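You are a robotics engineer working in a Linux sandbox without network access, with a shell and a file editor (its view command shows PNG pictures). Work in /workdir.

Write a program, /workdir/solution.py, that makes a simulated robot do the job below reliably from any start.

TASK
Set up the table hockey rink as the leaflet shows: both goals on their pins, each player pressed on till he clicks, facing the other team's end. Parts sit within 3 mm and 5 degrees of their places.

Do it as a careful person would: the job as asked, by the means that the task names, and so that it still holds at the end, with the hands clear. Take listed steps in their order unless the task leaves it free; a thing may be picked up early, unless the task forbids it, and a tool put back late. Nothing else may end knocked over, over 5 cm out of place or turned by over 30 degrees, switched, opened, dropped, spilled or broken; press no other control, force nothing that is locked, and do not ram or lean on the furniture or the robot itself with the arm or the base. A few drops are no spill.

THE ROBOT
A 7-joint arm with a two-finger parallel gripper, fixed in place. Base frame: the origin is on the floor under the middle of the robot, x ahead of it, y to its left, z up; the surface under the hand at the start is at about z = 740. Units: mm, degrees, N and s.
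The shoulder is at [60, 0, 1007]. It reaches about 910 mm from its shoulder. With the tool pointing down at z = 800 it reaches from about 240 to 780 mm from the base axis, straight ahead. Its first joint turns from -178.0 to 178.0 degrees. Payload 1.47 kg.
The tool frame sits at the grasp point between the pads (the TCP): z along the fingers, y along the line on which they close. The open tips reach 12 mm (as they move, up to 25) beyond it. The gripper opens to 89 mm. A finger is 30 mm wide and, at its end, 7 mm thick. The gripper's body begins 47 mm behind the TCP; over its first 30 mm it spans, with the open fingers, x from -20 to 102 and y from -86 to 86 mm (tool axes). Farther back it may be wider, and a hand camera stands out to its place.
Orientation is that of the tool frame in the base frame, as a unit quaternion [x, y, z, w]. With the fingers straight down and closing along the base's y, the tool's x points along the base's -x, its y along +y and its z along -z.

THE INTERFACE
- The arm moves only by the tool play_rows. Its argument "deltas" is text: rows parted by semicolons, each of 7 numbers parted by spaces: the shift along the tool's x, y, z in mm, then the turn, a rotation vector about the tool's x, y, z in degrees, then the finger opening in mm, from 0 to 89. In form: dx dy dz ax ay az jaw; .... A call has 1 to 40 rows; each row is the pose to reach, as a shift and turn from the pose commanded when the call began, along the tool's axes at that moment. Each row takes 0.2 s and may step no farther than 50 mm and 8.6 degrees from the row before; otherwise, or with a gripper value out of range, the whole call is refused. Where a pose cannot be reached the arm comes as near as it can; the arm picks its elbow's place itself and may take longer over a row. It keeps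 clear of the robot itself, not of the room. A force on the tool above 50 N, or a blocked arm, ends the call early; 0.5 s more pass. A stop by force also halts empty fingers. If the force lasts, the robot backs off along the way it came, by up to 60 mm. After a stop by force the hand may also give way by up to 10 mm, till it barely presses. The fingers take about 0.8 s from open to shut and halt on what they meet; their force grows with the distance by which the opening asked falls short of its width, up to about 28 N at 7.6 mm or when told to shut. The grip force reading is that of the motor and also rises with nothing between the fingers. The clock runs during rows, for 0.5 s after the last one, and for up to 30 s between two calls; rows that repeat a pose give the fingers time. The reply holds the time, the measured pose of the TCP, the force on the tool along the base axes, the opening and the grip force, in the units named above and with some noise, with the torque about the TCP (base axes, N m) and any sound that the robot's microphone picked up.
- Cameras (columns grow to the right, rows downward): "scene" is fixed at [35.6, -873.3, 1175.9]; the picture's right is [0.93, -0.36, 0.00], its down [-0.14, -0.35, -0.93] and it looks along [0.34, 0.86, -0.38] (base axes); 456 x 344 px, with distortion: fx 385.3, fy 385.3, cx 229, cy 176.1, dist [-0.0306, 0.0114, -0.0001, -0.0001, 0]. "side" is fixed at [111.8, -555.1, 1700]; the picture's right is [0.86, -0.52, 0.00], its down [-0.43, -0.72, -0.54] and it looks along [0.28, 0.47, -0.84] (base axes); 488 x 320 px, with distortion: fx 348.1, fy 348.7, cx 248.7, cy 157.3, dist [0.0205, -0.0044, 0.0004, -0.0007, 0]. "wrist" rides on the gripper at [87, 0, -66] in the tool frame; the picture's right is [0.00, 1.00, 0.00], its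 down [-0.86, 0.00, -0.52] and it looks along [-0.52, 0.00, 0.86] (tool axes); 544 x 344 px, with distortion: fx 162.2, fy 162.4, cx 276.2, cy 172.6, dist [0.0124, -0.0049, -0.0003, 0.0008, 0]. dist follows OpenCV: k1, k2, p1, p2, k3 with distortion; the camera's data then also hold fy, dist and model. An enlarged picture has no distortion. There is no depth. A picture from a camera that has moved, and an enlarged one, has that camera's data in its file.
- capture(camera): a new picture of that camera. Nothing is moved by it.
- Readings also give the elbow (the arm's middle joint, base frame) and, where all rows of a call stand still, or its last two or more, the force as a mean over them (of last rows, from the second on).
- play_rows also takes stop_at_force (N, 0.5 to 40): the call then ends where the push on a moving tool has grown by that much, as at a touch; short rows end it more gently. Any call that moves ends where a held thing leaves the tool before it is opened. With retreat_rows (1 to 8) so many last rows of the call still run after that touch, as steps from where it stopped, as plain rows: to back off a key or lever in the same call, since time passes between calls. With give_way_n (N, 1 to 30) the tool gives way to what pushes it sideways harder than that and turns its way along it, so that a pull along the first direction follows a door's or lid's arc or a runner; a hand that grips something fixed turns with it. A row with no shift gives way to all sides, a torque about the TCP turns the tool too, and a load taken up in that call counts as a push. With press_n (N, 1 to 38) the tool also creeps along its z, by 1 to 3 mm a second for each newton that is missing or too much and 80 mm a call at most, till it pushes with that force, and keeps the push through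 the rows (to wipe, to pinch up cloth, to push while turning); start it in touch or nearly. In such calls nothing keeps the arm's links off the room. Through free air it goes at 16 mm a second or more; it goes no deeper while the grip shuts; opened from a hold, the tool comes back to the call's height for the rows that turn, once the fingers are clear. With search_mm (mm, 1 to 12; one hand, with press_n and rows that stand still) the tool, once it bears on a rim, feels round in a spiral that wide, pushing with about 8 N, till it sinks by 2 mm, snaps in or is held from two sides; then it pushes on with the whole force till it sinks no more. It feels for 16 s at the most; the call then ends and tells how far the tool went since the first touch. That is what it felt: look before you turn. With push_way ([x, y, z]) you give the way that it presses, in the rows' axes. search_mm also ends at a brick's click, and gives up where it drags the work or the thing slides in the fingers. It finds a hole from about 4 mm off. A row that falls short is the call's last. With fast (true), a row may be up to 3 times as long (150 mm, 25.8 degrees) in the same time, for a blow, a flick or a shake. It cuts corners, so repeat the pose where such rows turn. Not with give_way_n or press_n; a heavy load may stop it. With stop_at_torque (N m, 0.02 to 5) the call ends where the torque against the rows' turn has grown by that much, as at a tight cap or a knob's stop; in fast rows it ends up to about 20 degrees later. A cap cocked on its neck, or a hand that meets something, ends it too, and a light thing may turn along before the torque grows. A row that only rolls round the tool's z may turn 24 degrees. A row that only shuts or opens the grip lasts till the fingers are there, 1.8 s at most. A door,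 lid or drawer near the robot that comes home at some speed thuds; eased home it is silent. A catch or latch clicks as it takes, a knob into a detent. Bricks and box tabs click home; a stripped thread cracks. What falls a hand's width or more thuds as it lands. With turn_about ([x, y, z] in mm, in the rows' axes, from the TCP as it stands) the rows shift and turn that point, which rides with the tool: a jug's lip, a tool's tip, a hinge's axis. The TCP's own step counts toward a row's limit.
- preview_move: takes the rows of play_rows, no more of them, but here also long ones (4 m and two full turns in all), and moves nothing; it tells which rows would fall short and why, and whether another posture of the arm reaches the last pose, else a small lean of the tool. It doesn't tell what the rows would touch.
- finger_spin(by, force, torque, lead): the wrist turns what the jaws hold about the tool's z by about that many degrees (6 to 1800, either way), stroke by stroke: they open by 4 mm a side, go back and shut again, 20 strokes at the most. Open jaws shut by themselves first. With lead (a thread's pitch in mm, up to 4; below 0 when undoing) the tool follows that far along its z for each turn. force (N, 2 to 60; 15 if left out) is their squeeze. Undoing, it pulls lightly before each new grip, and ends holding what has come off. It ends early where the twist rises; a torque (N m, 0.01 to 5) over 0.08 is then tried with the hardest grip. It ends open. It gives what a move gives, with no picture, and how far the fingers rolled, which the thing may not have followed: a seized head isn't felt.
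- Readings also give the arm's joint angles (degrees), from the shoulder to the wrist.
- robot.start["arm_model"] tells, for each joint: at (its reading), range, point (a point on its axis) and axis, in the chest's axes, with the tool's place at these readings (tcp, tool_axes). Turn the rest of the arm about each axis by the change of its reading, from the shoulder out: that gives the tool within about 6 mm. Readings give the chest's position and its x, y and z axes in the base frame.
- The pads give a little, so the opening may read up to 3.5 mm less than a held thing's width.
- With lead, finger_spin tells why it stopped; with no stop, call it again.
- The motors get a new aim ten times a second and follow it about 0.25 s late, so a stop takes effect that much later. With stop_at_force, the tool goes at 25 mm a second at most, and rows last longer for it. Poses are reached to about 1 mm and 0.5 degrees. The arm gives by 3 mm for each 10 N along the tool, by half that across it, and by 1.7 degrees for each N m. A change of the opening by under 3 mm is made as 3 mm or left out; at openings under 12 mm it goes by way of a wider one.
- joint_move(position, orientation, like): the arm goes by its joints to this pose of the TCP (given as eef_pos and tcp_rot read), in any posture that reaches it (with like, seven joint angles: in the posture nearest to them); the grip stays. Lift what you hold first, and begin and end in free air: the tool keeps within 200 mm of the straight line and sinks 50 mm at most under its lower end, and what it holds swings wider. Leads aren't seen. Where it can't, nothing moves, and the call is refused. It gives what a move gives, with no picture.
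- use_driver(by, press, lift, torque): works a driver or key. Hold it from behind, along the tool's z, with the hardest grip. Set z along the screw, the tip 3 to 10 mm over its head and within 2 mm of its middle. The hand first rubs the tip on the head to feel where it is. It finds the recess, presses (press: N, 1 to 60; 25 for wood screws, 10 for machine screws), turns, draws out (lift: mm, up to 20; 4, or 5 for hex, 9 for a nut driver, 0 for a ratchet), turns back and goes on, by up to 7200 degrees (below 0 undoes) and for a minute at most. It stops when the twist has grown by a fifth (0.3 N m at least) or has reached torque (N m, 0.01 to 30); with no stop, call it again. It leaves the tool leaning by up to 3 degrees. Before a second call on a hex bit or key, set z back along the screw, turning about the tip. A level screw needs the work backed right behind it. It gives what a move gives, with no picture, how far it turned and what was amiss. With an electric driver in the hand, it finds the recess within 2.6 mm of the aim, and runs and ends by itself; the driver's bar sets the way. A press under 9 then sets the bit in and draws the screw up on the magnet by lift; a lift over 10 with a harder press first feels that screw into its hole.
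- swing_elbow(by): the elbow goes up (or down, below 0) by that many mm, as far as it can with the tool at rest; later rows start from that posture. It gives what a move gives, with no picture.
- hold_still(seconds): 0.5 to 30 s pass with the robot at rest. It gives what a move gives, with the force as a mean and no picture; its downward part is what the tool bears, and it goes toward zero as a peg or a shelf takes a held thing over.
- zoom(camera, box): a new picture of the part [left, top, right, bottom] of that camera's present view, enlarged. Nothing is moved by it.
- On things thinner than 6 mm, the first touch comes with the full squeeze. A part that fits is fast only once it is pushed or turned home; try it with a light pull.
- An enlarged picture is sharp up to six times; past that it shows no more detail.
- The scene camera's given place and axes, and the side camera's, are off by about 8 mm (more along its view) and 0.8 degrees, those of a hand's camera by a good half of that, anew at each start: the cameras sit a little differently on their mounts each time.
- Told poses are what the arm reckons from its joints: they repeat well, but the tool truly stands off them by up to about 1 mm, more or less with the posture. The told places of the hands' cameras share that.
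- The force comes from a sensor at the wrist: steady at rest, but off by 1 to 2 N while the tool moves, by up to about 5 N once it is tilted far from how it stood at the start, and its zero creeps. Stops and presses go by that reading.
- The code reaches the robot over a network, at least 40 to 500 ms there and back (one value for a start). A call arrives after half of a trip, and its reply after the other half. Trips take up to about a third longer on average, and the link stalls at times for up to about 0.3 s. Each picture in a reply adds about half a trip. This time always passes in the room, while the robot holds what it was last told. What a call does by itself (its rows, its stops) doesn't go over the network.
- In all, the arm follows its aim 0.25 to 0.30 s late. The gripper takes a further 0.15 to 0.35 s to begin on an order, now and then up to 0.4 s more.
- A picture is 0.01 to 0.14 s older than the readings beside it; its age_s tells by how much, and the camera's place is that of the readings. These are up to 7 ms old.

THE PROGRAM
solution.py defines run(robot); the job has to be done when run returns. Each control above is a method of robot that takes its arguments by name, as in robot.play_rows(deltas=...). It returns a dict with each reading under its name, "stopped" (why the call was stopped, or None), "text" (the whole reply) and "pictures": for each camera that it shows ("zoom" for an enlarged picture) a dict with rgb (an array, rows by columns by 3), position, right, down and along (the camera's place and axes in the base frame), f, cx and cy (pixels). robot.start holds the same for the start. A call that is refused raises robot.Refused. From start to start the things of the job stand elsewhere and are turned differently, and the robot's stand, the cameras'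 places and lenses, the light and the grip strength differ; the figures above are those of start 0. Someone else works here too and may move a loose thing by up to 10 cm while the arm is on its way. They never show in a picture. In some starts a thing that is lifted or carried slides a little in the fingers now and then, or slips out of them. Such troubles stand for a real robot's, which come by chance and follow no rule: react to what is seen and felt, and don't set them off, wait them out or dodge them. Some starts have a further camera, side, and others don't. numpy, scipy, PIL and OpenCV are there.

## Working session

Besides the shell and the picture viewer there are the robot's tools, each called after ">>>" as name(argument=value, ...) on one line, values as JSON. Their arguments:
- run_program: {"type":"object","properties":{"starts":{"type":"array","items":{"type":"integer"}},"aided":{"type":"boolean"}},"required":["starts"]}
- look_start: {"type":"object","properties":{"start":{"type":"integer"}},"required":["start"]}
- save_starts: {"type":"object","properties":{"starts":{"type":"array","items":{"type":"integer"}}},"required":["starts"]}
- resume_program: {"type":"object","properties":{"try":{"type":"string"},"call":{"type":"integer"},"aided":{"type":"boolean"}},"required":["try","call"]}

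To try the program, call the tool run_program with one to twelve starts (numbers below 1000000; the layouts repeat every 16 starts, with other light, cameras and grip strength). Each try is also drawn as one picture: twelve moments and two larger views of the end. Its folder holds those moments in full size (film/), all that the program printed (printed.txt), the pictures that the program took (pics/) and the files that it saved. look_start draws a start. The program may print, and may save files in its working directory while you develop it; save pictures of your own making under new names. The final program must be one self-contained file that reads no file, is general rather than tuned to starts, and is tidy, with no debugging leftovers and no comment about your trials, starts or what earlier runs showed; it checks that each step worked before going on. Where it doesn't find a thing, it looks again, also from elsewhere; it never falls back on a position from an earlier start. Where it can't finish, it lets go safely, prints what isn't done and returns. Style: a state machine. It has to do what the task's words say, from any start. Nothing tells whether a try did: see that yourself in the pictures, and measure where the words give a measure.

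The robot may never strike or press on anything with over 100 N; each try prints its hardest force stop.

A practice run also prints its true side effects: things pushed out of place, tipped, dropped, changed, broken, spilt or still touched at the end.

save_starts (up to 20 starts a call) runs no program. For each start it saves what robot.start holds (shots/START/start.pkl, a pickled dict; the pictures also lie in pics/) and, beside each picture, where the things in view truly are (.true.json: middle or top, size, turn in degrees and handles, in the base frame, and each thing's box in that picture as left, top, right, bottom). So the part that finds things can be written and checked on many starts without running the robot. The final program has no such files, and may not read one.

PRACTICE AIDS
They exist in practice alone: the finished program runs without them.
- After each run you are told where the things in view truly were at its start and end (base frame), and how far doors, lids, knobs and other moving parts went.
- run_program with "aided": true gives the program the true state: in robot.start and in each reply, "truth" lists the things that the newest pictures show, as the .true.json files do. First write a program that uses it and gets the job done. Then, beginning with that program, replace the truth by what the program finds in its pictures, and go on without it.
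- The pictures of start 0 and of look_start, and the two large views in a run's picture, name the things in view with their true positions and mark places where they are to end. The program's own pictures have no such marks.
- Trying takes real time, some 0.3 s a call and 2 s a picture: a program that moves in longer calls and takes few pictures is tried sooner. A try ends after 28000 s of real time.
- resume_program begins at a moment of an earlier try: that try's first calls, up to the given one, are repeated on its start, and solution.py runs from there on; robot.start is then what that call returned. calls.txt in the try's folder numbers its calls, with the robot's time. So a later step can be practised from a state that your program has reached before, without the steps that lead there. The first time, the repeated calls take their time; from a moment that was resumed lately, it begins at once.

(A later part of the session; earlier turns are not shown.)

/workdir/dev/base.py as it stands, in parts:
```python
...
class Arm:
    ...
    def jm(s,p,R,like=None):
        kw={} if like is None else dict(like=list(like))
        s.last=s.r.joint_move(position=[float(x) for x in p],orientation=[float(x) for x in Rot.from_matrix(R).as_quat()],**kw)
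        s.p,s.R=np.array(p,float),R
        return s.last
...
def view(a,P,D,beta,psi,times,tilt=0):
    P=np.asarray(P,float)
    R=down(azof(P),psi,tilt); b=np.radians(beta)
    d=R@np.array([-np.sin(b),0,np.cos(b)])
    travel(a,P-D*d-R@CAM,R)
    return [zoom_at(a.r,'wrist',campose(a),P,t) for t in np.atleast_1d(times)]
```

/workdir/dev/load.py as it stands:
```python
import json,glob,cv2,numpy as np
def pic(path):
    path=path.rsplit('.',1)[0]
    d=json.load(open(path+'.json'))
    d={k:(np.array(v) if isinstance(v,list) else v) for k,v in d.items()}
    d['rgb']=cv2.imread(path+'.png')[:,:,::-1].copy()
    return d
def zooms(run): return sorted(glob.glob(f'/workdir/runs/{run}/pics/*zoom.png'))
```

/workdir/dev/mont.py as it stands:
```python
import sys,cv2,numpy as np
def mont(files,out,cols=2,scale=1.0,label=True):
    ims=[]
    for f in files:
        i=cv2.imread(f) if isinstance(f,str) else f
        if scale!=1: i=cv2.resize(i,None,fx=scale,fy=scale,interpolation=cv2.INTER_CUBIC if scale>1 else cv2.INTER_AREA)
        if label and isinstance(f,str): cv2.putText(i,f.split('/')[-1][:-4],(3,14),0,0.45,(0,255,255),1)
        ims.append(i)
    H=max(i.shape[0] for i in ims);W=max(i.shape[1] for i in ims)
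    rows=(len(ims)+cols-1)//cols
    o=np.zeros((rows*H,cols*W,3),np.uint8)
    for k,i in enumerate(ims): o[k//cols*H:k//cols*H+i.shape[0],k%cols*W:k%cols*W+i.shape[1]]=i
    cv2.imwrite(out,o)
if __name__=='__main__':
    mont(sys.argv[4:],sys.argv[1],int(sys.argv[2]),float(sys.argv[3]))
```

View /workdir/v/a.png

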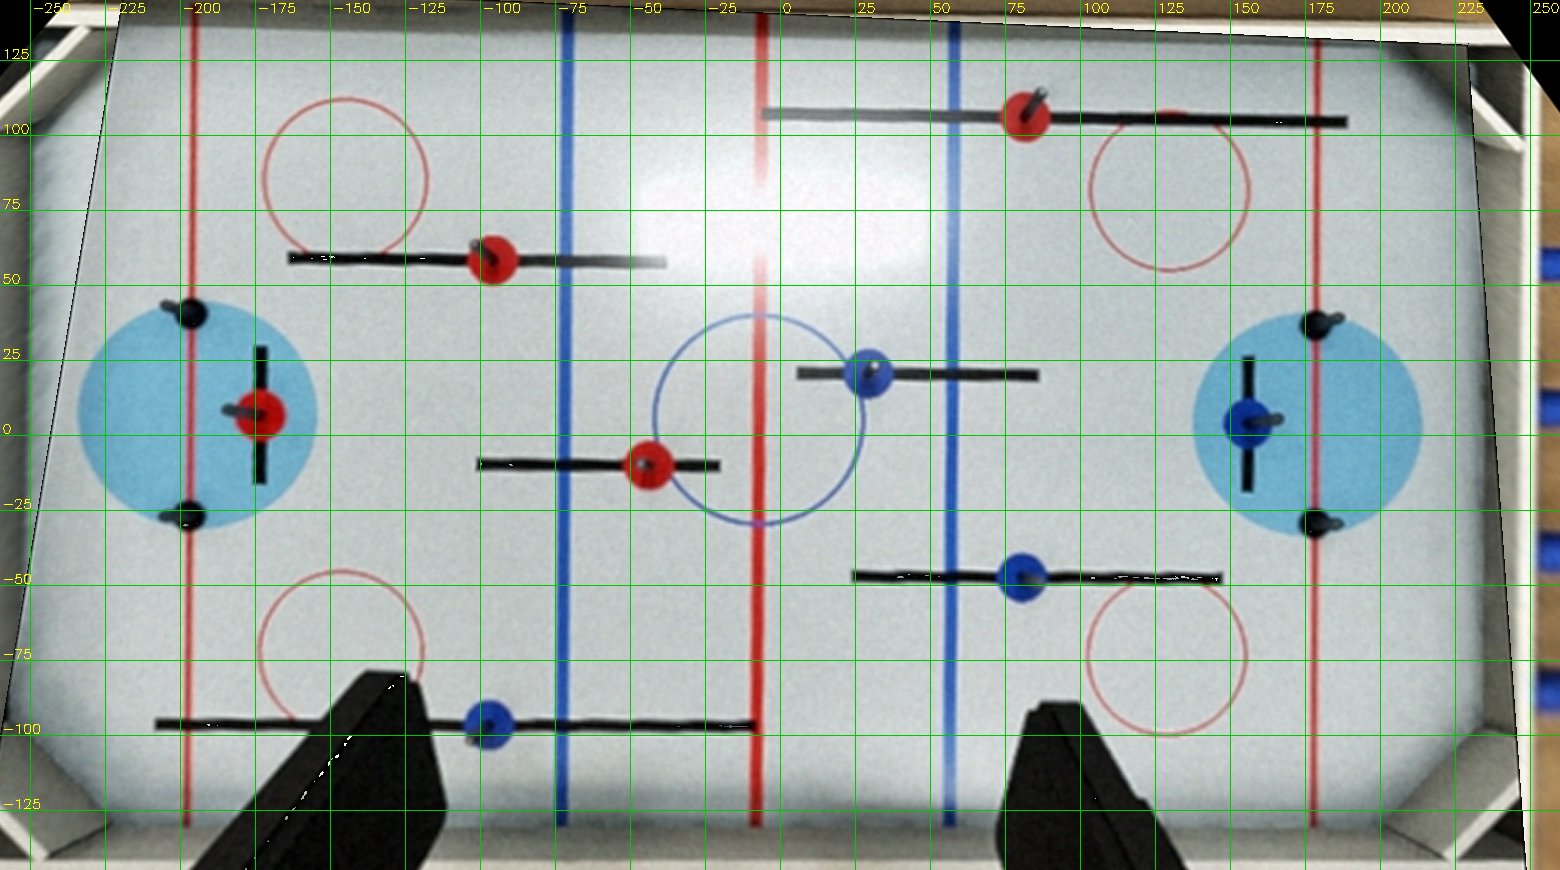

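```bash
mkdir -p /workdir/src; cd /workdir/src; cat > 10_geometry.py <<'EOF'
# ---------------------------------------------------------------- rigid transforms

EX, EY, EZ = np.eye(3)


def unit(v):
    v = np.asarray(v, float)
    return v / np.linalg.norm(v)


def wrap(angle):
    return (angle + 180.0) % 360.0 - 180.0


def heading(v):
    return np.degrees(np.arctan2(v[1], v[0]))


def angle_between(a, b):
    return np.degrees(np.arccos(np.clip(unit(a) @ unit(b), -1.0, 1.0)))


def shift(*offset):
    pose = np.eye(4)
    pose[:3, 3] = np.hstack(offset)
    return pose


def turn(axis, degrees=1.0):
    pose = np.eye(4)
    pose[:3, :3] = Rotation.from_rotvec(np.radians(degrees) * np.asarray(axis, float)).as_matrix()
    return pose


def from_steps(steps):
    """Pose from a shift in mm and a rotation vector in degrees."""
    return shift(steps[:3]) @ turn(steps[3:6])


def to_steps(pose):
    return np.r_[pose[:3, 3], Rotation.from_matrix(pose[:3, :3]).as_rotvec(degrees=True)]


def inverse(pose):
    result = np.eye(4)
    result[:3, :3] = pose[:3, :3].T
    result[:3, 3] = -pose[:3, :3].T @ pose[:3, 3]
    return result


def apply(pose, points):
    return np.asarray(points, float) @ pose[:3, :3].T + pose[:3, 3]


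def at(pose, position):
    """The same orientation at another position."""
    result = pose.copy()
    result[:3, 3] = position
    return result


def raised(pose, by):
    return shift(0, 0, by) @ pose


def ramp(value, zero, one):
    return np.clip((value - zero) / (one - zero), 0.0, 1.0)


EOF
cat > 00_head.py <<'EOF'
"""Sets up a table hockey rink: goals, goalies, red skaters, blue skaters, in the leaflet's order."""

import itertools
from dataclasses import dataclass, field

import cv2
import numpy as np
from scipy.optimize import least_squares
from scipy.spatial import ConvexHull, cKDTree
from scipy.spatial.transform import Rotation

EOF
cat > 20_shapes.py <<'EOF'
# ---------------------------------------------------------------- shapes

RED, BLUE, BLACK, WHITE, STICK, CREASE, SKIN, NET, HIDDEN, BACKGROUND = range(10)


def block(centre, size, pitch=0.0, bevel=0.0):
    """Corners of a box with bevelled edges that leans forward by pitch."""
    signs = np.array(list(itertools.product((-1, 1), repeat=3)))
    half = np.asarray(size, float) / 2
    corners = np.vstack([signs * (half - bevel * (1 - axis)) for axis in np.eye(3)]) if bevel else signs * half
    return apply(shift(centre) @ turn(EY, pitch), corners)


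def rod(start, end, radius, sides=12):
    start, end = np.asarray(start, float), np.asarray(end, float)
    along = unit(end - start)
    first = unit(np.cross(along, EY if abs(along[1]) < 0.9 else EX))
    angles = 2 * np.pi * (np.arange(sides) + 0.5) / sides
    ring = radius * (np.outer(np.cos(angles), first) + np.outer(np.sin(angles), np.cross(along, first)))
    return np.vstack([start + ring, end + ring])


def ball(centre, radius, count=90):
    k = np.arange(count) + 0.5
    height, angle = 1 - 2 * k / count, np.pi * (1 + 5 ** 0.5) * k
    across = np.sqrt(1 - height ** 2)
    return centre + radius * np.column_stack([across * np.cos(angle), across * np.sin(angle), height])


class Shape:
    """A rigid thing made of coloured convex solids, each given as (colour, corners)."""

    def __init__(self, solids):
        self.solids = solids
        self.colours = np.array([colour for colour, _ in solids])
        self.corners = np.vstack([corners for _, corners in solids])
        self.middle = (self.corners.min(0) + self.corners.max(0)) / 2
        planes = [np.unique(ConvexHull(corners).equations.round(5), axis=0) for _, corners in solids]
        self.planes = np.vstack(planes).astype(np.float32)
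        self.first_plane = np.cumsum([0] + [len(p) for p in planes[:-1]])

    def depths(self, eye, targets):
        """Where each ray from eye (0) through a target (1) enters each solid; inf if it misses."""
        slope = (targets - eye).astype(np.float32) @ self.planes[:, :3].T
        crossing = -(self.planes[:, :3] @ eye.astype(np.float32) + self.planes[:, 3]) / (slope + 1e-9)
        enter = np.maximum.reduceat(np.where(slope < 0, crossing, -np.inf), self.first_plane, axis=1)
        leave = np.minimum.reduceat(np.where(slope >= 0, crossing, np.inf), self.first_plane, axis=1)
        return np.where((enter < leave) & (leave > 0), enter, np.inf)

    def edges(self, in_camera, spacing=1.2):
        """Visible outline points, a step outward from each, and the colours inside and outside."""
        eye = inverse(in_camera)[:3, 3]
        points, outward, owner = [], [], []
        for index, (_, corners) in enumerate(self.solids):
            seen = apply(in_camera, corners)
            if seen[:, 2].min() < 5:
                return np.zeros((0, 3)), np.zeros((0, 3)), np.zeros(0, int), np.zeros(0, int)
            flat = seen[:, :2] / seen[:, 2:] * seen[:, 2].mean()
            hull = cv2.convexHull(flat.astype(np.float32), returnPoints=False)[:, 0]
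            following = np.roll(hull, -1)
            lengths = np.linalg.norm(flat[following] - flat[hull], axis=1)
            ends = np.cumsum(lengths)
            marks = np.arange(spacing / 2, ends[-1], spacing)
            side = np.searchsorted(ends, marks)
            a, b = corners[hull[side]], corners[following[side]]
            normal = np.cross(b - a, a - eye)
            points.append(b + (a - b) * ((ends[side] - marks) / lengths[side])[:, None])
            outward.append(normal / np.linalg.norm(normal, axis=1, keepdims=True))
            owner.append(np.full(len(marks), index))
        points, outward, owner = np.vstack(points), np.vstack(outward), np.concatenate(owner)
        inside = self.depths(eye, points - 0.15 * outward)
        keep = (inside.argmin(1) == owner) & np.isfinite(inside.min(1))
        points, outward, inner = points[keep], outward[keep], self.colours[owner[keep]]
        outside = self.depths(eye, points + 0.6 * outward)
        outer = np.where(np.isfinite(outside.min(1)), self.colours[outside.argmin(1)], BACKGROUND)
        keep = (inner != outer) & (inner != HIDDEN) & (outer != HIDDEN)
        return points[keep], outward[keep], inner[keep], outer[keep]


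class Markings:
    """Flat convex patches (colour, outline) in the plane z = 0; later ones cover earlier ones."""

    def __init__(self, patches, spacing=2.5):
        self.patches = patches
        self.middle = np.zeros(3)
        points, outward, colours = [], [], []
        for index, (colour, outline) in enumerate(patches):
            covers = [other.astype(np.float32) for _, other in patches[index + 1:]]
            for a, b in zip(outline, np.roll(outline, -1, axis=0)):
                count = max(1, round(np.linalg.norm(b - a) / spacing))
                for point in a + np.outer((np.arange(count) + 0.5) / count, b - a):
                    if all(cv2.pointPolygonTest(cover, tuple(point), True) < -2 for cover in covers):
                        points.append(np.r_[point, 0])
                        outward.append(unit([b[1] - a[1], a[0] - b[0], 0]))
                        colours.append(colour)
        self.points, self.outward, self.colours = np.array(points), np.array(outward), np.array(colours)

    def edges(self, in_camera):
        keep = apply(in_camera, self.points)[:, 2] > 20
        along = np.cross(EZ, self.outward[keep])
        normal = np.cross(along, inverse(in_camera)[:3, 3] - self.points[keep])
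        normal /= np.linalg.norm(normal, axis=1, keepdims=True)
        return self.points[keep], normal, self.colours[keep], np.full(keep.sum(), BACKGROUND)


def disc(x, y, radius, sides=24):
    angles = 2 * np.pi * np.arange(sides) / sides
    return np.column_stack([x + radius * np.cos(angles), y + radius * np.sin(angles)])


def strip(x0, x1, y0, y1):
    return np.array([(x0, y0), (x1, y0), (x1, y1), (x0, y1)], float)


EOF
cat > 30_view.py <<'EOF'
# ---------------------------------------------------------------- pictures

class View:
    """An undistorted picture of the hand camera, with a map of how well each pixel fits each colour."""

    def __init__(self, picture, mount, balance=1.0, fingers=None):
        self.told = camera_pose(picture)
        self.pose = self.told @ mount
        self.focal = float(picture["f"])
        self.centre = np.array([picture["cx"], picture["cy"]], float)
        self.rgb = cv2.GaussianBlur((picture["rgb"] * np.float32(balance)).astype(np.float32), (0, 0), 0.8)
        self.size = np.array(self.rgb.shape[1::-1])
        self.free = np.ones(self.rgb.shape[:2], np.float32)
        for corners in fingers or ():
            self.blank(corners)
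        self.maps = colour_maps(self.rgb)

    def blank(self, corners):
        """Leaves out the part of the picture that a convex solid covers."""
        seen = apply(inverse(self.pose), corners)
        if seen[:, 2].min() > 1:
            outline = cv2.convexHull(np.clip(self.pixels(seen), -2e4, 2e4).astype(np.int32))
            cv2.fillConvexPoly(self.free, outline, 0.0)

    def pixels(self, in_camera):
        return self.centre + self.focal * in_camera[..., :2] / np.maximum(in_camera[..., 2:], 1e-3)

    def project(self, points):
        return self.pixels(apply(inverse(self.pose), points))

    def on_level(self, pixels, z):
        """The points at height z that these pixels show."""
        flat = (np.asarray(pixels, float) - self.centre) / self.focal
        rays = np.concatenate([flat, np.ones(flat.shape[:-1] + (1,))], -1) @ self.pose[:3, :3].T
        return self.pose[:3, 3] + rays * ((z - self.pose[2, 3]) / rays[..., 2:])

    def sample(self, image, pixels):
        pixels = np.clip(pixels, -9, 9999).astype(np.float32)
        return cv2.remap(image, pixels[..., 0], pixels[..., 1], cv2.INTER_LINEAR)


def camera_pose(picture):
    pose = shift(picture["position"])
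    axes = np.column_stack([picture["right"], picture["down"], picture["along"]])
    pose[:3, :3] = Rotation.from_matrix(axes).as_matrix()
    return pose


def colour_maps(rgb):
    r, g, b = np.moveaxis(rgb, -1, 0)
    most, least = rgb.max(-1), rgb.min(-1)
    light = max(float(np.percentile(most, 60)), 60.0)
    maps = np.zeros((BACKGROUND + 1,) + r.shape, np.float32)
    maps[RED] = ramp((r - np.maximum(g, b)) / (r + 25), 0.33, 0.55)
    maps[BLUE] = ramp((b - np.maximum(r, g)) / (b + 25), 0.14, 0.36)
    maps[BLACK] = ramp(most / light, 0.6, 0.3) * ramp((most - least) / light, 0.2, 0.08)
    maps[WHITE] = ramp(least / light, 0.45, 0.85) * ramp(least / (most + 1), 0.55, 0.75)
    maps[STICK] = ramp((g - b) / light, 0.25, 0.6) * ramp((r - g) / (r + 25), 0.36, 0.26)
    maps[CREASE] = ramp((g - r) / (g + 25), 0.07, 0.2) * ramp((b - g) / (b + 25), 0.36, 0.26) * ramp(b - g, 0, 10)
    maps[NET] = maps[WHITE]
    return maps


@dataclass
class Edges:
    """Outline points of a model and the lines in a picture on which they were found."""
    view: View
    points: np.ndarray
    normals: np.ndarray
    targets: np.ndarray
    weights: np.ndarray
    mm_per_pixel: np.ndarray
    colours: np.ndarray

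    def misses(self, in_camera):
        pixels = self.view.pixels(apply(in_camera, self.points))
        return ((pixels * self.normals).sum(1) - self.targets) * self.mm_per_pixel


def find_edges(view, model, pose, reach):
    """Searches up to reach mm across the model's outline for the change of colour that belongs there."""
    in_camera = inverse(view.pose) @ pose
    points, outward, inner, outer = model.edges(in_camera)
    seen = apply(in_camera, points)
    pixels = view.pixels(seen)
    keep = np.all((pixels > 3) & (pixels < view.size - 4), axis=1)
    keep[keep] = view.free[pixels[keep, 1].astype(int), pixels[keep, 0].astype(int)] > 0
    if keep.sum() < 8:
        return None
    points, outward, inner, outer, seen, pixels = (v[keep] for v in (points, outward, inner, outer, seen, pixels))
    along = view.pixels(apply(in_camera, points + 0.1 * np.cross(outward, points - inverse(in_camera)[:3, 3])
                              / seen[:, 2:])) - pixels
    normals = np.column_stack([along[:, 1], -along[:, 0]]) / np.linalg.norm(along, axis=1, keepdims=True)
    across = ((view.pixels(apply(in_camera, points + 0.1 * outward)) - pixels) * normals).sum(1)
    normals *= np.sign(across)[:, None]
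    mm_per_pixel = 0.1 / np.abs(across)
    step = float(np.clip(0.15 / np.median(mm_per_pixel), 0.5, 1.5))
    span, gap = int(np.ceil(max(reach / np.median(mm_per_pixel), 1.5) / step)), 3
    offsets = step * np.arange(-span - gap, span + gap + 1)
    line = pixels[:, None] + offsets[None, :, None] * normals[:, None]
    rise = np.zeros(line.shape[:2], np.float32)
    for colour in np.unique(np.r_[inner, outer]):
        rise += view.sample(view.maps[colour], line) * ((outer == colour) * 1.0 - (inner == colour))[:, None]
    fitting = np.clip(rise[:, 2 * gap:] - rise[:, :-2 * gap], 0, 1)
    fitting *= view.sample(view.free, line).min(1, keepdims=True) > 0.5 if reach < 1 else 1
    profile = view.sample(view.rgb, line)
    slope = np.linalg.norm(profile[:, 2:] - profile[:, :-2], axis=2)
    score = (fitting + 0.03) * np.sqrt(slope[:, gap - 1:1 - gap])
    score *= np.exp(-0.5 * (offsets[gap:-gap] / (span * step)) ** 2)
    rows, best = np.arange(len(points)), score.argmax(1)
    around = best[:, None] + gap - 1 + np.arange(-2, 3)
    peak = slope[rows[:, None], around]
    bump = np.maximum(peak - 0.5 * peak.max(1, keepdims=True), 0) + 1e-6
    found = (bump * offsets[around + 1]).sum(1) / bump.sum(1)
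    weights = ramp(fitting[rows, best], -0.05, 0.5) * ramp(peak.max(1), 3, 14)
    return Edges(view, points, normals, (pixels * normals).sum(1) + found, weights, mm_per_pixel, inner)


def soften(misses, weights, scale):
    """Weights under which least squares pays little heed to stray edges."""
    return np.sqrt(weights) / (1 + (misses / scale) ** 2)


def solve_step(residuals, count):
    """One Gauss-Newton step from zero."""
    base = residuals(np.zeros(count))
    jacobian = np.column_stack([(residuals(1e-3 * e) - base) / 1e-3 for e in np.eye(count)])
    return np.linalg.lstsq(jacobian, -base, rcond=None)[0]


def moved(pose, steps, pivot):
    """The pose shifted and turned (base axes) about a point of the thing."""
    centre = apply(pose, pivot)
    return shift(centre) @ from_steps(steps) @ shift(-centre) @ pose


def fit_pose(model, pose, views, reaches, prior):
    """Lays the model's outline on the pictures; prior(pose) gives further residuals.

    Returns the pose and the share of the outline that was found where the pose has it."""
    support = 0.0
    for reach in reaches:
        found = [e for e in (find_edges(view, model, pose, reach) for view in views) if e]
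        if not found:
            return pose, 0.0

        def misses(candidate):
            return np.concatenate([e.misses(inverse(e.view.pose) @ candidate) for e in found])

        weights = np.concatenate([e.weights for e in found])
        grain = np.median(np.concatenate([e.mm_per_pixel for e in found]))
        for scale in (1.0, 0.6, 0.4):
            soft = soften(misses(pose), weights, scale * max(reach, 2 * grain))

            def residuals(steps):
                candidate = moved(pose, steps, model.middle)
                return np.r_[soft * misses(candidate), prior(candidate), 0.02 * steps]

            pose = moved(pose, solve_step(residuals, 6), model.middle)
        support = float(np.mean(weights * (np.abs(misses(pose)) < max(0.4, grain))))
    return pose, support


EOF
cat > ../dev/build.sh <<'EOF'
#!/bin/bash
cd /workdir; cat src/[0-9]*.py > dev/lib.py
EOF
chmod +x ../dev/build.sh; ../dev/build.sh; cd ..
cat > dev/fitrink.py <<'EOF'
import sys; sys.path.insert(0,'/workdir/dev')
from lib import *
from load import *
np.set_printoptions(precision=2,suppress=True,linewidth=160)
P0=dict(gl=180,glw=2.4,bl=62,blw=4,clw=4,cr=37,gx=158,gy=32,gr=5,dr=8,c_x=-35,c_y=-15,d_x=-85,d_y=50,w_x=85,w_y=98,c0=-90,c1=-13,d0=-150,d1=-30,w0=1,w1=188,gs=22,sw=3.6)
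def patches(p):
    globals().update(p)
    out=[(RED,strip(-clw/2,clw/2,-120,120))]
    for s,team in ((1,RED),(-1,BLUE)):
        out+=[(CREASE,s*disc(-gl,0,cr,48)),(RED,s*strip(-gl-glw/2,-gl+glw/2,-120,120)),(BLUE,s*strip(bl-blw/2,bl+blw/2,-120,120))]
    for s,team in ((1,RED),(-1,BLUE)):
        out+=[(BLACK,s*strip(c0,c1,c_y-sw/2,c_y+sw/2)),(BLACK,s*strip(d0,d1,d_y-sw/2,d_y+sw/2)),(BLACK,s*strip(w0,w1,w_y-sw/2,w_y+sw/2)),(BLACK,s*strip(-gx-sw/2,-gx+sw/2,-gs,gs))]
        out+=[(team,s*disc(x,y,dr)) for x,y in ((-gx,0),(c_x,c_y),(d_x,d_y),(w_x,w_y))]
        out+=[(BLACK,s*disc(-gl,y,gr,12)) for y in (gy,-gy)]
    return out
def bary(points,pts):
    """express edge points as combinations of patch vertices"""
    V=np.vstack([o for _,o in pts]); idx=[];k=0
    for _,o in pts:
        n=len(o); idx+=[(k+i,k+(i+1)%n) for i in range(n)]; k+=n
    idx=np.array(idx); A=V[idx[:,0]];B=V[idx[:,1]]
    t=np.clip(((points[:,None,:2]-A)*(B-A)).sum(2)/((B-A)**2).sum(1),0,1)
    d=np.linalg.norm(A+t[...,None]*(B-A)-points[:,None,:2],axis=2); j=d.argmin(1)
    return idx[j],t[np.arange(len(j)),j]
def draw(view,edges,pose,s=2):
    im=cv2.resize(np.clip(view.rgb,0,255).astype(np.uint8)[:,:,::-1],None,fx=s,fy=s,interpolation=cv2.INTER_CUBIC)
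    if edges:
      for p,w in zip(view.project(apply(pose,edges.points)),edges.weights):
        cv2.circle(im,tuple(((p+0.5)*s-0.5).round().astype(int).tolist()),1,(0,255,0) if w>0.4 else (255,0,255),-1)
    return im
if __name__=='__main__':
    Z=zooms('006_start15')[:16]
    mount=np.eye(4); pose=shift(491,-20,776)@turn(EZ,-90); p=dict(P0); keys=list(p)
    views=[View(pic(z),mount) for z in Z]
    for it,reach in enumerate([10,8,6,4,3,2,2,1.5,1,1,0.7,0.7]):
        pt=patches(p); M=Markings(pt)
        E=[find_edges(v,M,pose,reach) for v in views]
        B=[bary(e.points,pt) for e in E]
        free=keys if it>=4 else []
        def mis(x):
            q=dict(p); q.update({k:p[k]+x[10+i] for i,k in enumerate(free)})
            V=np.vstack([o for _,o in patches(q)])
            T=moved(pose,np.r_[x[:3],0,0,x[3]],np.zeros(3)); m=mount@from_steps(x[4:10]); out=[]
            for e,(ij,t) in zip(E,B):
                e.points=np.c_[V[ij[:,0]]*(1-t[:,None])+V[ij[:,1]]*t[:,None],np.zeros(len(t))]
                out.append(e.misses(inverse(e.view.told@m)@T))
            return np.concatenate(out)
        w=np.concatenate([e.weights for e in E]); x=np.zeros(10+len(free))
        for sc in (1,0.6,0.4):
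            soft=soften(mis(x),w,sc*max(reach,1.5))
            x=x+solve_step(lambda d:np.r_[soft*mis(x+d),0.01*d],len(x))
        r=mis(x)
        pose=moved(pose,np.r_[x[:3],0,0,x[3]],np.zeros(3)); mount=mount@from_steps(x[4:10])
        for i,k in enumerate(free): p[k]+=x[10+i]
        for v in views: v.pose=v.told@mount
        print(reach,to_steps(pose),to_steps(mount),np.median(abs(r[w>0.5])).round(3),w.mean().round(2))
    print({k:round(float(v),2) for k,v in p.items()})
    M=Markings(patches(p))
    for v in views:
        T,s=fit_pose(M,pose,[v],[1,0.7],lambda T:30*to_steps(inverse(pose)@T)[3:5]); print(to_steps(inverse(pose)@T),round(s,2))
    np.save('/workdir/dev/mount15.npy',mount)
    from mont import mont
    mont([draw(views[k],find_edges(views[k],M,pose,1),pose,1.5) for k in (1,9,12,15)],'/workdir/v/a.png',2)
EOF
time python3 dev/fitrink.py
```

```text
10 [491.3  -20.16 774.48  -0.    -0.   -90.3 ] [ 4.76  3.58  4.15  0.13  0.66 -0.01] 0.254 0.65
8 [491.35 -20.17 774.44  -0.    -0.   -90.31] [ 4.61  3.67  4.49  0.14  0.72 -0.01] 0.178 0.76
6 [491.35 -20.17 774.43  -0.    -0.   -90.31] [ 4.63  3.63  4.55  0.14  0.72 -0.01] 0.176 0.75
4 [491.34 -20.16 774.42  -0.    -0.   -90.32] [ 4.66  3.59  4.64  0.13  0.71 -0.02] 0.167 0.75
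3 [491.33 -20.14 774.39  -0.    -0.   -90.32] [ 4.81  3.56  4.83  0.14  0.68 -0.03] 0.156 0.75
2 [491.33 -20.14 774.4   -0.    -0.   -90.32] [ 4.81  3.53  4.85  0.13  0.68 -0.03] 0.144 0.74
2 [491.33 -20.14 774.4   -0.    -0.   -90.32] [ 4.8   3.54  4.86  0.13  0.68 -0.03] 0.143 0.74
1.5 [491.33 -20.15 774.41  -0.    -0.   -90.32] [ 4.78  3.57  4.87  0.14  0.68 -0.02] 0.127 0.73
1 [491.34 -20.14 774.41  -0.    -0.   -90.32] [ 4.76  3.59  4.87  0.15  0.69 -0.02] 0.118 0.72
1 [491.34 -20.14 774.41  -0.    -0.   -90.32] [ 4.75  3.6   4.87  0.15  0.69 -0.02] 0.117 0.72
0.7 [491.34 -20.14 774.41  -0.    -0.   -90.32] [ 4.76  3.6   4.87  0.15  0.69 -0.02] 0.116 0.72
0.7 [491.34 -20.14 774.41  -0.    -0.   -90.32] [ 4.75  3.6   4.87  0.15  0.69 -0.02] 0.116 0.72
{'gl': 179.82, 'glw': 2.27, 'bl': 61.96, 'blw': 3.89, 'clw': 3.84, 'cr': 35.32, 'gx': 157.99, 'gy': 32.0, 'gr': 5.07, 'dr': 7.89, 'c_x': -34.95, 'c_y': -14.99, 'd_x': -85.01, 'd_y': 49.99, 'w_x': 84.98, 'w_y': 97.99, 'c0': -89.8, 'c1': -12.21, 'd0': -149.79, 'd1': -30.19, 'w0': 0.32, 'w1': 189.86, 'gs': 21.79, 'sw': 3.72}
[-0.09 -0.04 -0.05 -0.    0.01 -0.  ] 0.56
[ 0.14  0.09  0.01 -0.01  0.    0.01] 0.8
[ 0.04 -0.11  0.05 -0.01  0.02  0.01] 0.68
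[ 0.13 -0.06 -0.19  0.    0.    0.01] 0.62
[0.06 0.07 0.31 0.   0.   0.  ] 0.61
[-0.09 -0.11 -0.36 -0.01  0.   -0.  ] 0.72
[ 0.03  0.12  0.27 -0.    0.02 -0.05] 0.67
[-0.04  0.09 -0.12 -0.    0.03  0.03] 0.72
[ 0.12 -0.12  0.01 -0.01  0.02 -0.  ] 0.74
[-0.04  0.06 -0.04 -0.    0.01 -0.  ] 0.73
[ 0.19 -0.02  0.16  0.   -0.    0.02] 0.76
[-0.08  0.06  0.08 -0.   -0.01 -0.03] 0.67
[ 0.31 -0.14  0.22  0.   -0.   -0.06] 0.65
[ 1.79  0.33  1.45  0.    0.   -0.04] 0.61
[ 0.11  0.28 -0.23 -0.   -0.    0.01] 0.68
[-0.05  1.78  1.34  0.   -0.   -0.04] 0.55
real	0m10.374s
user	0m12.650s
sys	0m0.692s
```

View /workdir/v/a.png

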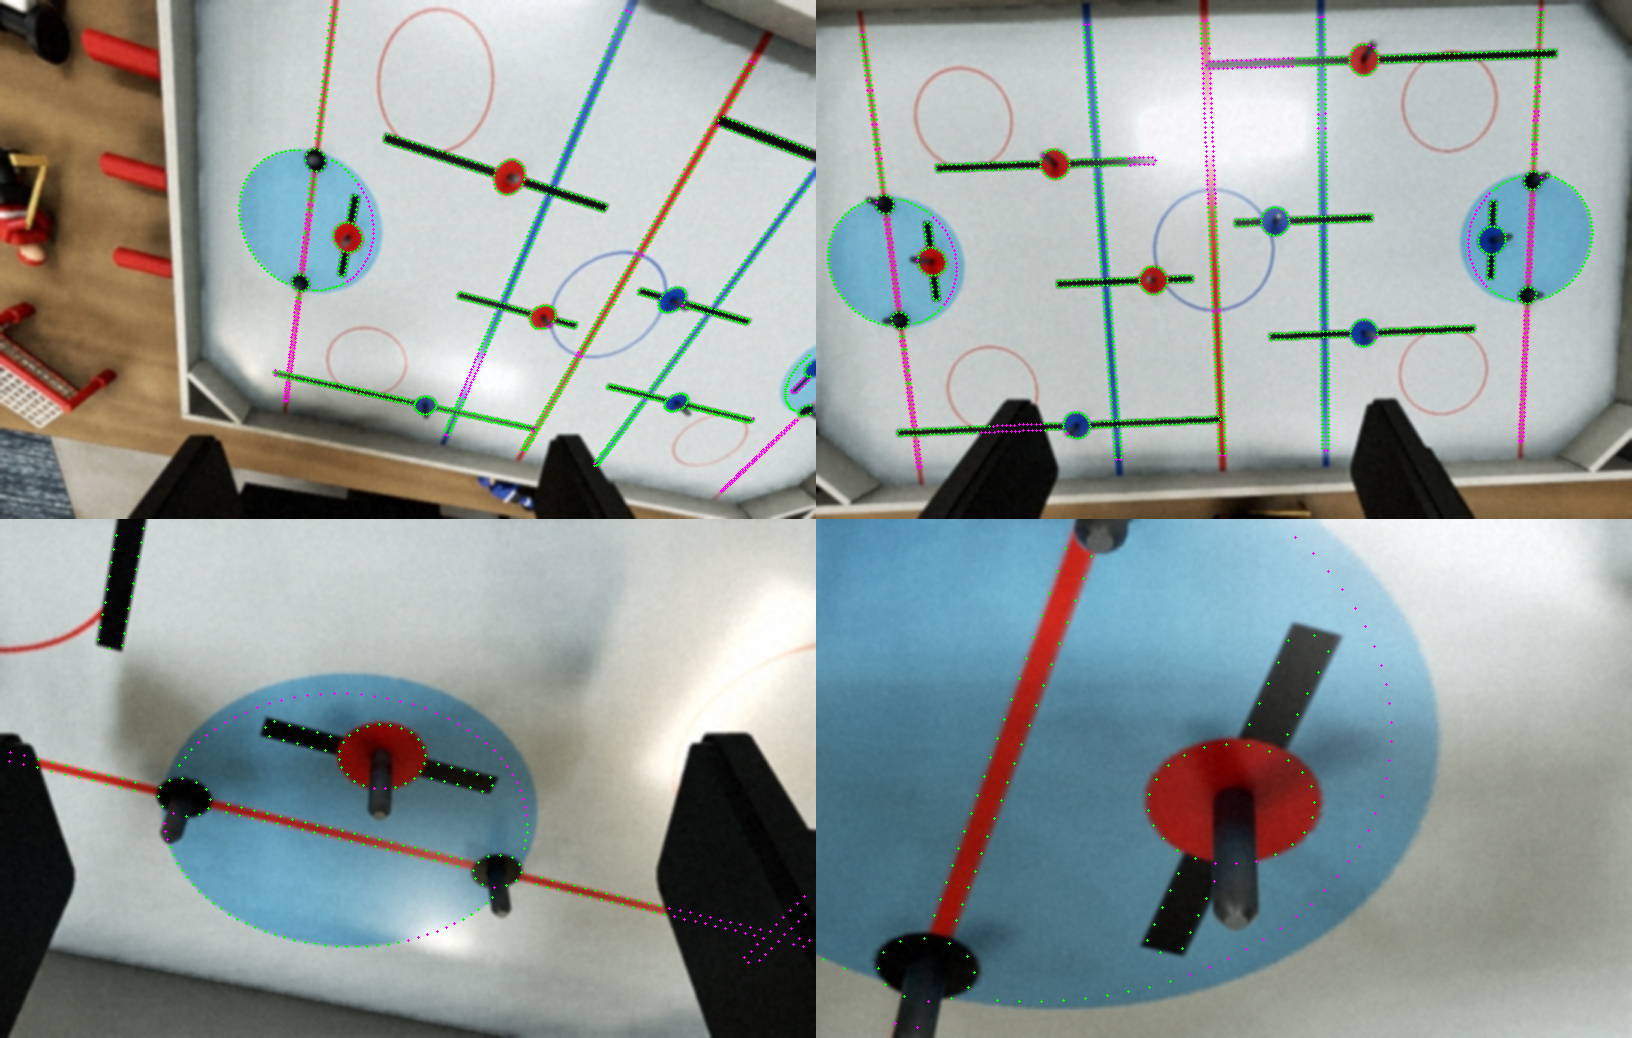

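```bash
cd /workdir; sed -i 's/cr=37,/cr=37,crx=178,/; s/disc(-gl,0,cr,48)/disc(-crx,0,cr,48)/' dev/fitrink.py; python3 dev/fitrink.py | tail -18 | cut -c1-420 | sed -n '1,2p;15,18p'
cat > /tmp/r.py <<'EOF'
import sys; sys.path.insert(0,'/workdir/dev')
from lib import *
from load import *
from mont import mont
mount=np.load('dev/mount15.npy')
def rect(n,C,yaw,side,zl):
    v=View(pic(f'runs/006_start15/pics/{n:03d}_zoom.png'),mount)
    s=11
    X,Zz=np.meshgrid(np.arange(-20,35,1/s),np.arange(70,-5,-1/s))
    x=np.array([np.cos(np.radians(yaw)),np.sin(np.radians(yaw)),0]); z=np.cross(x,side*EZ)
    P=np.r_[C[:2],zl]+(X-C[2])[...,None]*x+(Zz-31.5)[...,None]*z
    im=v.sample(pic(f'runs/006_start15/pics/{n:03d}_zoom.png')['rgb'],v.project(P))[:,:,::-1].copy()
    im=(255*(im/255.)**0.7).astype(np.uint8)
    for k in range(-20,35,5):
        u=int((k+20)*s); cv2.line(im,(u,0),(u,im.shape[0]),(0,200,0),1); cv2.putText(im,str(k),(u+2,12),0,0.45,(0,255,255),1)
    for k in range(-5,70,5):
        u=int((70-k)*s); cv2.line(im,(0,u),(im.shape[1],u),(0,200,0),1); cv2.putText(im,str(k),(2,u-2),0,0.45,(0,255,255),1)
    return im
mont([rect(90,[314,476,8],74,-1,751),rect(72,[549,321,4.5],172,-1,751),rect(52,[454,321,8],-81,1,751)],'v/a.png',3)
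EOF
python3 /tmp/r.py
```

```text
0.7 [491.34 -20.14 774.44  -0.    -0.   -90.32] [ 4.76  3.69  4.86  0.17  0.69 -0.02] 0.122 0.74
{'gl': 179.88, 'glw': 2.26, 'bl': 61.96, 'blw': 3.89, 'clw': 3.84, 'cr': 36.83, 'crx': 177.48, 'gx': 157.99, 'gy': 32.01, 'gr': 5.07, 'dr': 7.89, 'c_x': -34.95, 'c_y': -14.99, 'd_x': -85.01, 'd_y': 49.99, 'w_x': 84.98, 'w_y': 97.99, 'c0': -89.8, 'c1': -12.21, 'd0': -149.78, 'd1': -30.19, 'w0': 0.32, 'w1': 189.85, 'gs': 21.79, 'sw': 3.72}
[ 0.39 -0.12  0.28  0.    0.   -0.06] 0.69
[ 0.91  0.3   0.63  0.    0.   -0.02] 0.75
[ 0.14  0.29 -0.13  0.    0.    0.02] 0.68
[ 0.16  0.97  0.36  0.   -0.   -0.05] 0.75
```

View /workdir/v/a.png

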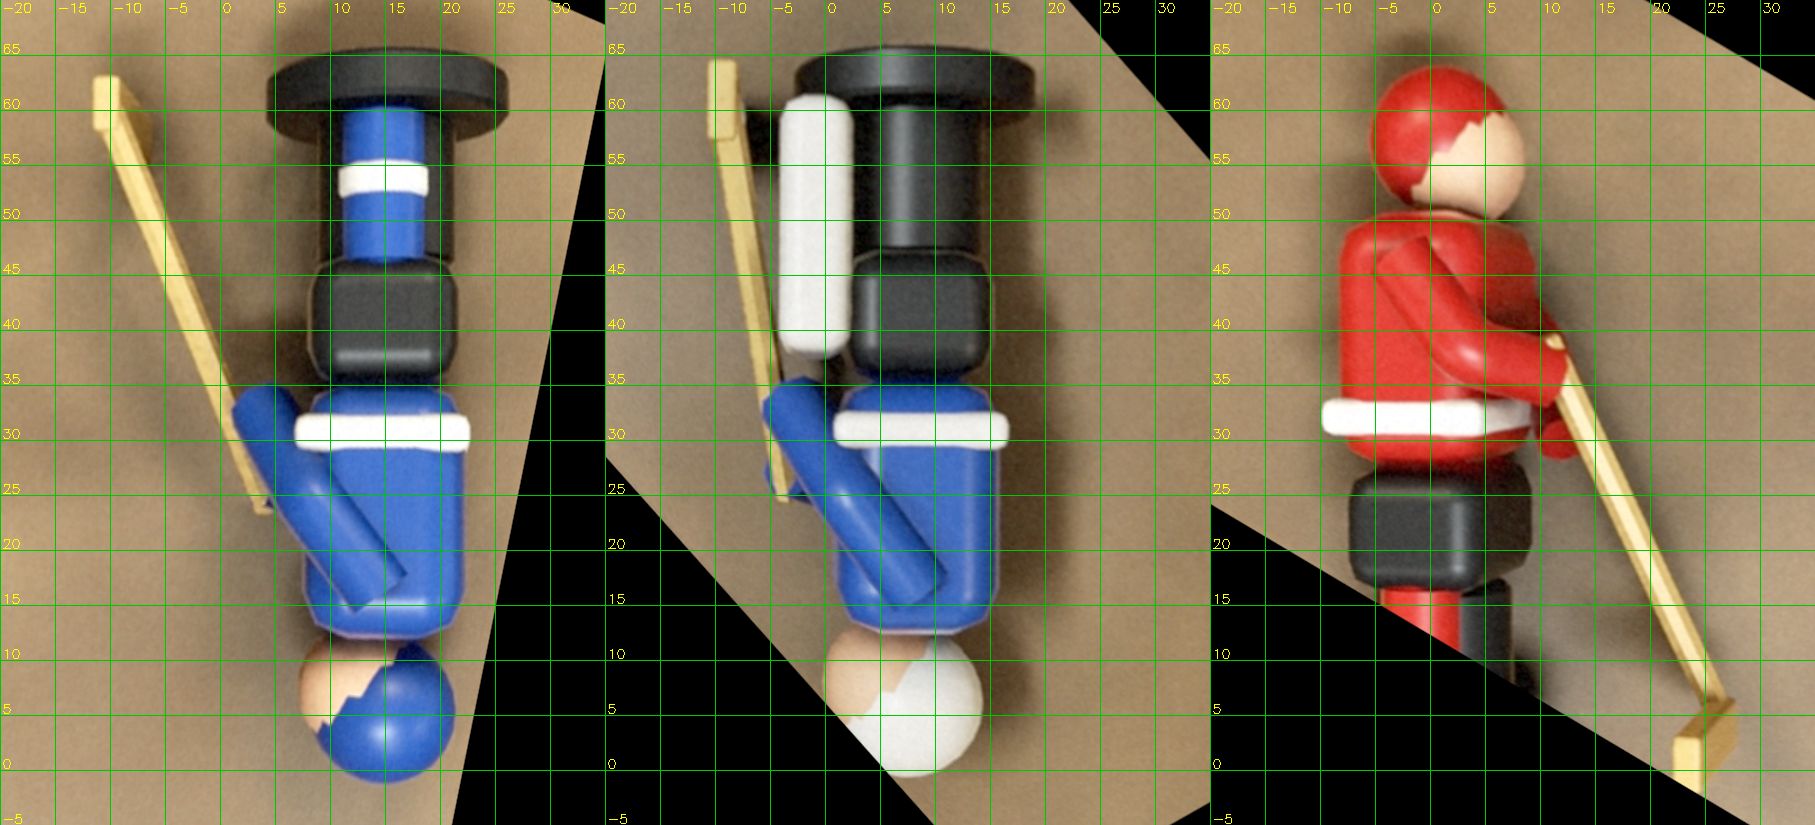

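```bash
cd /workdir; cat > dev/fitshape.py <<'EOF'
import sys; sys.path.insert(0,'/workdir/dev')
from lib import *
from load import *
from mont import mont
from fitrink import draw
import pickle
np.set_printoptions(precision=2,suppress=True,linewidth=160)
PP=dict(br=11,bh=3.5,tr=6.2,ly=5.5,lr=3.3,sr=3.7,s0=9,s1=11.5,hx=12.5,hy=18,hz=11,hc=22,hb=2.2,tx=14,ty=22,tz=23,tc=39,tb=2.5,tcx=0,ex=14.6,ey=22.6,ez=2.8,ec=32,kx=0.5,kz=56.7,kr=6.3,fx=2,fz=55,fr=5.8,ar=2.7,
 r0=[0,-11,46],r1=[6,-10,37],r2=[11,-4,30],l0=[0,11,46],l1=[5,10,38],l2=[11,3,36],
 st0=[11,3,39],st1=[25,-3,4],str_=1.2,b0=[25,-3,3],b1=[25,10,3],bt=2,bz=4.5,
 gs0=[11,3,39],gs1=[17,-5,5],gb0=[17,-6,4],gb1=[17,9,4],gbt=2.2,gbz=6.5,px=8,py=5.5,pz=15,psx=6,psy=9,psz=22,pb=1.5)
def blade(a,b,t,h):
    a,b=np.array(a),np.array(b); n=unit(np.cross(b-a,EZ))
    return np.array([e+s*t/2*n+u*h/2*EZ for e in (a,b) for s in (-1,1) for u in (-1,1)])
def player(p,team,goalie):
    globals().update(p)
    S=[(BLACK,rod((0,0,0),(0,0,bh),br,20)),(BLACK,rod((0,0,3),(0,0,18),tr)),(BLACK,block((0,0,hc),(hx,hy,hz),0,hb)),
       (team,block((tcx,0,tc),(tx,ty,tz),0,tb)),(WHITE,block((tcx,0,ec),(ex,ey,ez),0,0.8)),(WHITE if goalie else team,ball((kx,0,kz),kr)),(SKIN,ball((fx,0,fz),fr,40)),
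       (team,rod(r0,r1,ar,8)),(team,rod(r1,r2,ar,8)),(team,rod(l0,l1,ar,8)),(team,rod(l1,l2,ar,8))]
    if goalie:
        S+=[(WHITE,block((px,s*py,pz),(psx,psy,psz),0,pb)) for s in (-1,1)]+[(STICK,rod(gs0,gs1,str_,6)),(STICK,blade(gb0,gb1,gbt,gbz))]
    else:
        for s in (-1,1): S+=[(team,rod((0,s*ly,3),(0,s*ly,18),lr,10)),(WHITE,rod((0,s*ly,s0),(0,s*ly,s1),sr,10))]
        S+=[(STICK,rod(st0,st1,str_,6)),(STICK,blade(b0,b1,bt,bz))]
    return S
GP=dict(pr=3.4,ph=44,cr=5,ch=12,xr=3,xz=41,nx=-34,ny=33,nz=42,fz0=1.5,fr0=1.8,fx0=-33,fy0=32)
def goal(p,*_):
    globals().update(p)
    S=[(RED,rod((0,-32,xz),(0,32,xz),xr)),(NET,block((nx/2,0,nz/2+1.5),(-nx,2*ny,nz-3))),(RED,rod((fx0,-fy0,fz0),(fx0,fy0,fz0),fr0,6))]
    for s in (-1,1): S+=[(RED,rod((0,s*32,0),(0,s*32,ph),pr)),(RED,rod((0,s*32,0),(0,s*32,ch),cr)),(RED,rod((0,s*fy0,fz0),(fx0,s*fy0,fz0),fr0,6))]
    return S
def flat(p): return np.concatenate([np.atleast_1d(v) for v in p.values()]).astype(float)
def unflat(p,x):
    o={};k=0
    for n,v in p.items():
        if np.ndim(v): o[n]=x[k:k+len(v)]; k+=len(v)
        else: o[n]=x[k]; k+=1
    return o
def bary(points,S):
    V=np.vstack([c for _,c in S]); idx=[];k=0
    for _,c in S:
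        n=len(c)
        if n<=48: idx+=[(k+i,k+j) for i in range(n) for j in range(i)]
        else:
            sx=ConvexHull(c).simplices; idx+=[(k+a,k+b) for t in sx for a,b in ((t[0],t[1]),(t[1],t[2]),(t[0],t[2]))]
        k+=n
    idx=np.array(idx); A=V[idx[:,0]].astype(np.float32);D=(V[idx[:,1]]-A).astype(np.float32)
    Q=points[:,None].astype(np.float32)-A
    t=np.clip((Q*D).sum(2)/((D**2).sum(1)+1e-9),0,1)
    j=((Q-t[...,None]*D)**2).sum(2).argmin(1)
    return idx[j],t[np.arange(len(j)),j].astype(float)
def lying(C,yaw,side,cx):
    x=np.array([np.cos(np.radians(yaw)),np.sin(np.radians(yaw)),0]); T=np.eye(4); T[:3,:3]=np.column_stack([x,side*EZ,np.cross(x,side*EZ)])
    return shift(C)@T@shift(-cx,0,-31.5)
def optimise(build,p,inst,sched,pw=0.5):
    x0=flat(p)
    for reach,free in sched:
        data=[]
        for I in inst:
            S=build(p,*I['args']); M=Shape(S)
            E=[e for e in (find_edges(v,M,I['T'],reach) for v in I['views']) if e]
            data.append((I,E,[bary(e.points,S) for e in E]))
        n=len(inst); xp=flat(p); m=len(xp) if free else 0
        def mis(x):
            q=unflat(p,xp+x[6*n:]) if free else p; out=[]
            for k,(I,E,B) in enumerate(data):
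                V=np.vstack([c for _,c in build(q,*I['args'])]); T=moved(I['T'],x[6*k:6*k+6],np.array([0,0,30.]))
                for e,(ij,t) in zip(E,B):
                    e.points=V[ij[:,0]]*(1-t[:,None])+V[ij[:,1]]*t[:,None]
                    out.append(e.misses(inverse(e.view.pose)@T))
            return np.concatenate(out)
        w=np.concatenate([e.weights for _,E,_ in data for e in E]); x=np.zeros(6*n+m)
        for sc in (1,0.5):
            soft=soften(mis(x),w,sc*reach)
            x=x+solve_step(lambda d:np.r_[soft*mis(x+d),0.3*(x+d),pw*((xp+(x+d)[6*n:]-x0) if free else np.zeros(0))],len(x))
        r=mis(x)
        for k,I in enumerate(inst): I['T']=moved(I['T'],x[6*k:6*k+6],np.array([0,0,30.]))
        if free: p=unflat(p,xp+x[6*n:])
        print(reach,free,np.median(abs(r[w>0.5])).round(3),w.mean().round(2),flush=True)
    return p
def show(p): print({k:np.round(v,1).tolist() for k,v in p.items()})
if __name__=='__main__':
    mount=np.load('/workdir/dev/mount15.npy'); Z=zooms('006_start15')[16:]
    V=[View(pic(z),mount) for z in Z]
    if sys.argv[1]=='p':
        inst=[dict(args=(RED,False),views=V[:7],T=lying([454,321,752],-81,1,7)),dict(args=(BLUE,True),views=V[7:14],T=lying([549,321,752],-8,-1,3.5)),dict(args=(BLUE,False),views=V[14:21],T=lying([314,476,751],-106,-1,7))]
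        p=optimise(player,PP,inst,[(3,0),(3,0),(2,0),(2,0),(3,1),(3,1),(2,1),(2,1),(1.5,1),(1,1),(1,1),(0.7,1)],0.3); build=player
    else:
        inst=[dict(args=(),views=V[21:],T=shift(348,334,740)@turn(EZ,-43)@shift(15,0,0))]
        p=optimise(goal,GP,inst,[(4,0),(3,0),(2,0),(2,1),(1.5,1),(1,1),(1,1),(0.7,1)],0.3); build=goal
    show(p); pickle.dump((p,[I['T'] for I in inst]),open(f'/workdir/dev/fit_{sys.argv[1]}.pkl','wb'))
    ims=[]
    for I in inst:
        M=Shape(build(p,*I['args'])); print(I['T'][:3].round(3).tolist(),apply(I['T'],M.middle),M.corners.min(0),M.corners.max(0),apply(I['T'],M.corners)[:,2].min())
        ims+=[draw(v,find_edges(v,M,I['T'],0.7),I['T'],1) for v in (I['views'][0:6:2] if len(inst)>1 else I['views'][1:])]
    mont(ims,'/workdir/v/'+sys.argv[1]+'.png',3)
EOF
time python3 dev/fitshape.py p; time python3 dev/fitshape.py g
```

```text
3 0 0.475 0.86
3 0 0.48 0.87
2 0 0.451 0.85
2 0 0.45 0.86
3 1 0.245 0.87
3 1 0.242 0.88
2 1 0.223 0.86
2 1 0.225 0.87
1.5 1 0.217 0.86
1 1 0.204 0.85
1 1 0.2 0.85
0.7 1 0.19 0.84
{'br': 10.7, 'bh': 3.8, 'tr': 6.1, 'ly': 5.2, 'lr': 3.6, 'sr': 4.0, 's0': 9.3, 's1': 11.6, 'hx': 12.2, 'hy': 18.5, 'hz': 10.9, 'hc': 22.5, 'hb': 2.1, 'tx': 12.9, 'ty': 20.0, 'tz': 21.4, 'tc': 38.8, 'tb': 2.4, 'tcx': -0.2, 'ex': 14.6, 'ey': 20.9, 'ez': 3.0, 'ec': 32.4, 'kx': 0.0, 'kz': 56.7, 'kr': 6.5, 'fx': 2.0, 'fz': 54.6, 'fr': 5.9, 'ar': 2.9, 'r0': [-0.5, -10.1, 45.8], 'r1': [5.5, -9.6, 38.6], 'r2': [10.9, -3.0, 29.7], 'l0': [-0.5, 9.5, 46.0], 'l1': [4.9, 11.4, 37.4], 'l2': [11.0, 2.9, 36.0], 'st0': [11.0, 4.2, 38.9], 'st1': [24.5, -8.4, 2.6], 'str_': 1.1, 'b0': [24.2, -8.4, 3.6], 'b1': [24.0, 7.0, 3.6], 'bt': 1.7, 'bz': 4.6, 'gs0': [11.3, 4.1, 38.5], 'gs1': [16.7, -7.8, 5.9], 'gb0': [17.0, -9.7, 4.7], 'gb1': [18.6, 9.5, 4.1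], 'gbt': 1.0, 'gbz': 5.9, 'px': 8.8, 'py': 5.0, 'pz': 14.8, 'psx': 5.8, 'psy': 9.2, 'psz': 21.5, 'pb': 1.2}
[[0.158, -0.009, -0.987, 483.908], [-0.947, 0.283, -0.154, 332.641], [0.281, 0.959, 0.036, 751.158]] [453.91 320.91 755.01] [-10.55 -12.71   0.  ] [25.48 14.02 63.13] 740.218373753994
[[0.987, 0.061, 0.149, 540.997], [-0.152, 0.031, 0.988, 290.109], [0.055, -0.998, 0.04, 751.483]] [549.97 320.67 752.32] [-10.55 -12.71   0.  ] [19.1  14.02 63.13] 739.1834466829739
[[-0.277, 0.066, 0.959, 286.049], [-0.953, 0.109, -0.283, 491.567], [-0.123, -0.992, 0.033, 751.535]] [314.29 475.6  751.01] [-10.55 -12.71   0.  ] [25.48 14.02 63.13] 738.1978362312608
4 0 0.392 0.93
3 0 0.376 0.92
2 0 0.354 0.92
2 1 0.207 0.92
1.5 1 0.224 0.93
1 1 0.202 0.93
1 1 0.183 0.92
0.7 1 0.156 0.92
{'pr': 3.5, 'ph': 39.5, 'cr': 5.2, 'ch': 9.5, 'xr': 3.0, 'xz': 37.0, 'nx': -34.3, 'ny': 32.3, 'nz': 37.8, 'fz0': -3.9, 'fr0': 1.7, 'fx0': -33.4, 'fy0': 30.8}
[[0.731, 0.682, -0.003, 359.473], [-0.682, 0.731, 0.001, 323.553], [0.002, 0.001, 1.0, 744.672]] [348.47 333.8  761.91] [-35.02 -37.04  -5.36] [ 5.04 37.04 39.91] 739.185888492523
real	0m26.513s
user	0m31.480s
sys	0m1.348s

real	0m3.983s
user	0m4.596s
sys	0m0.417s
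```

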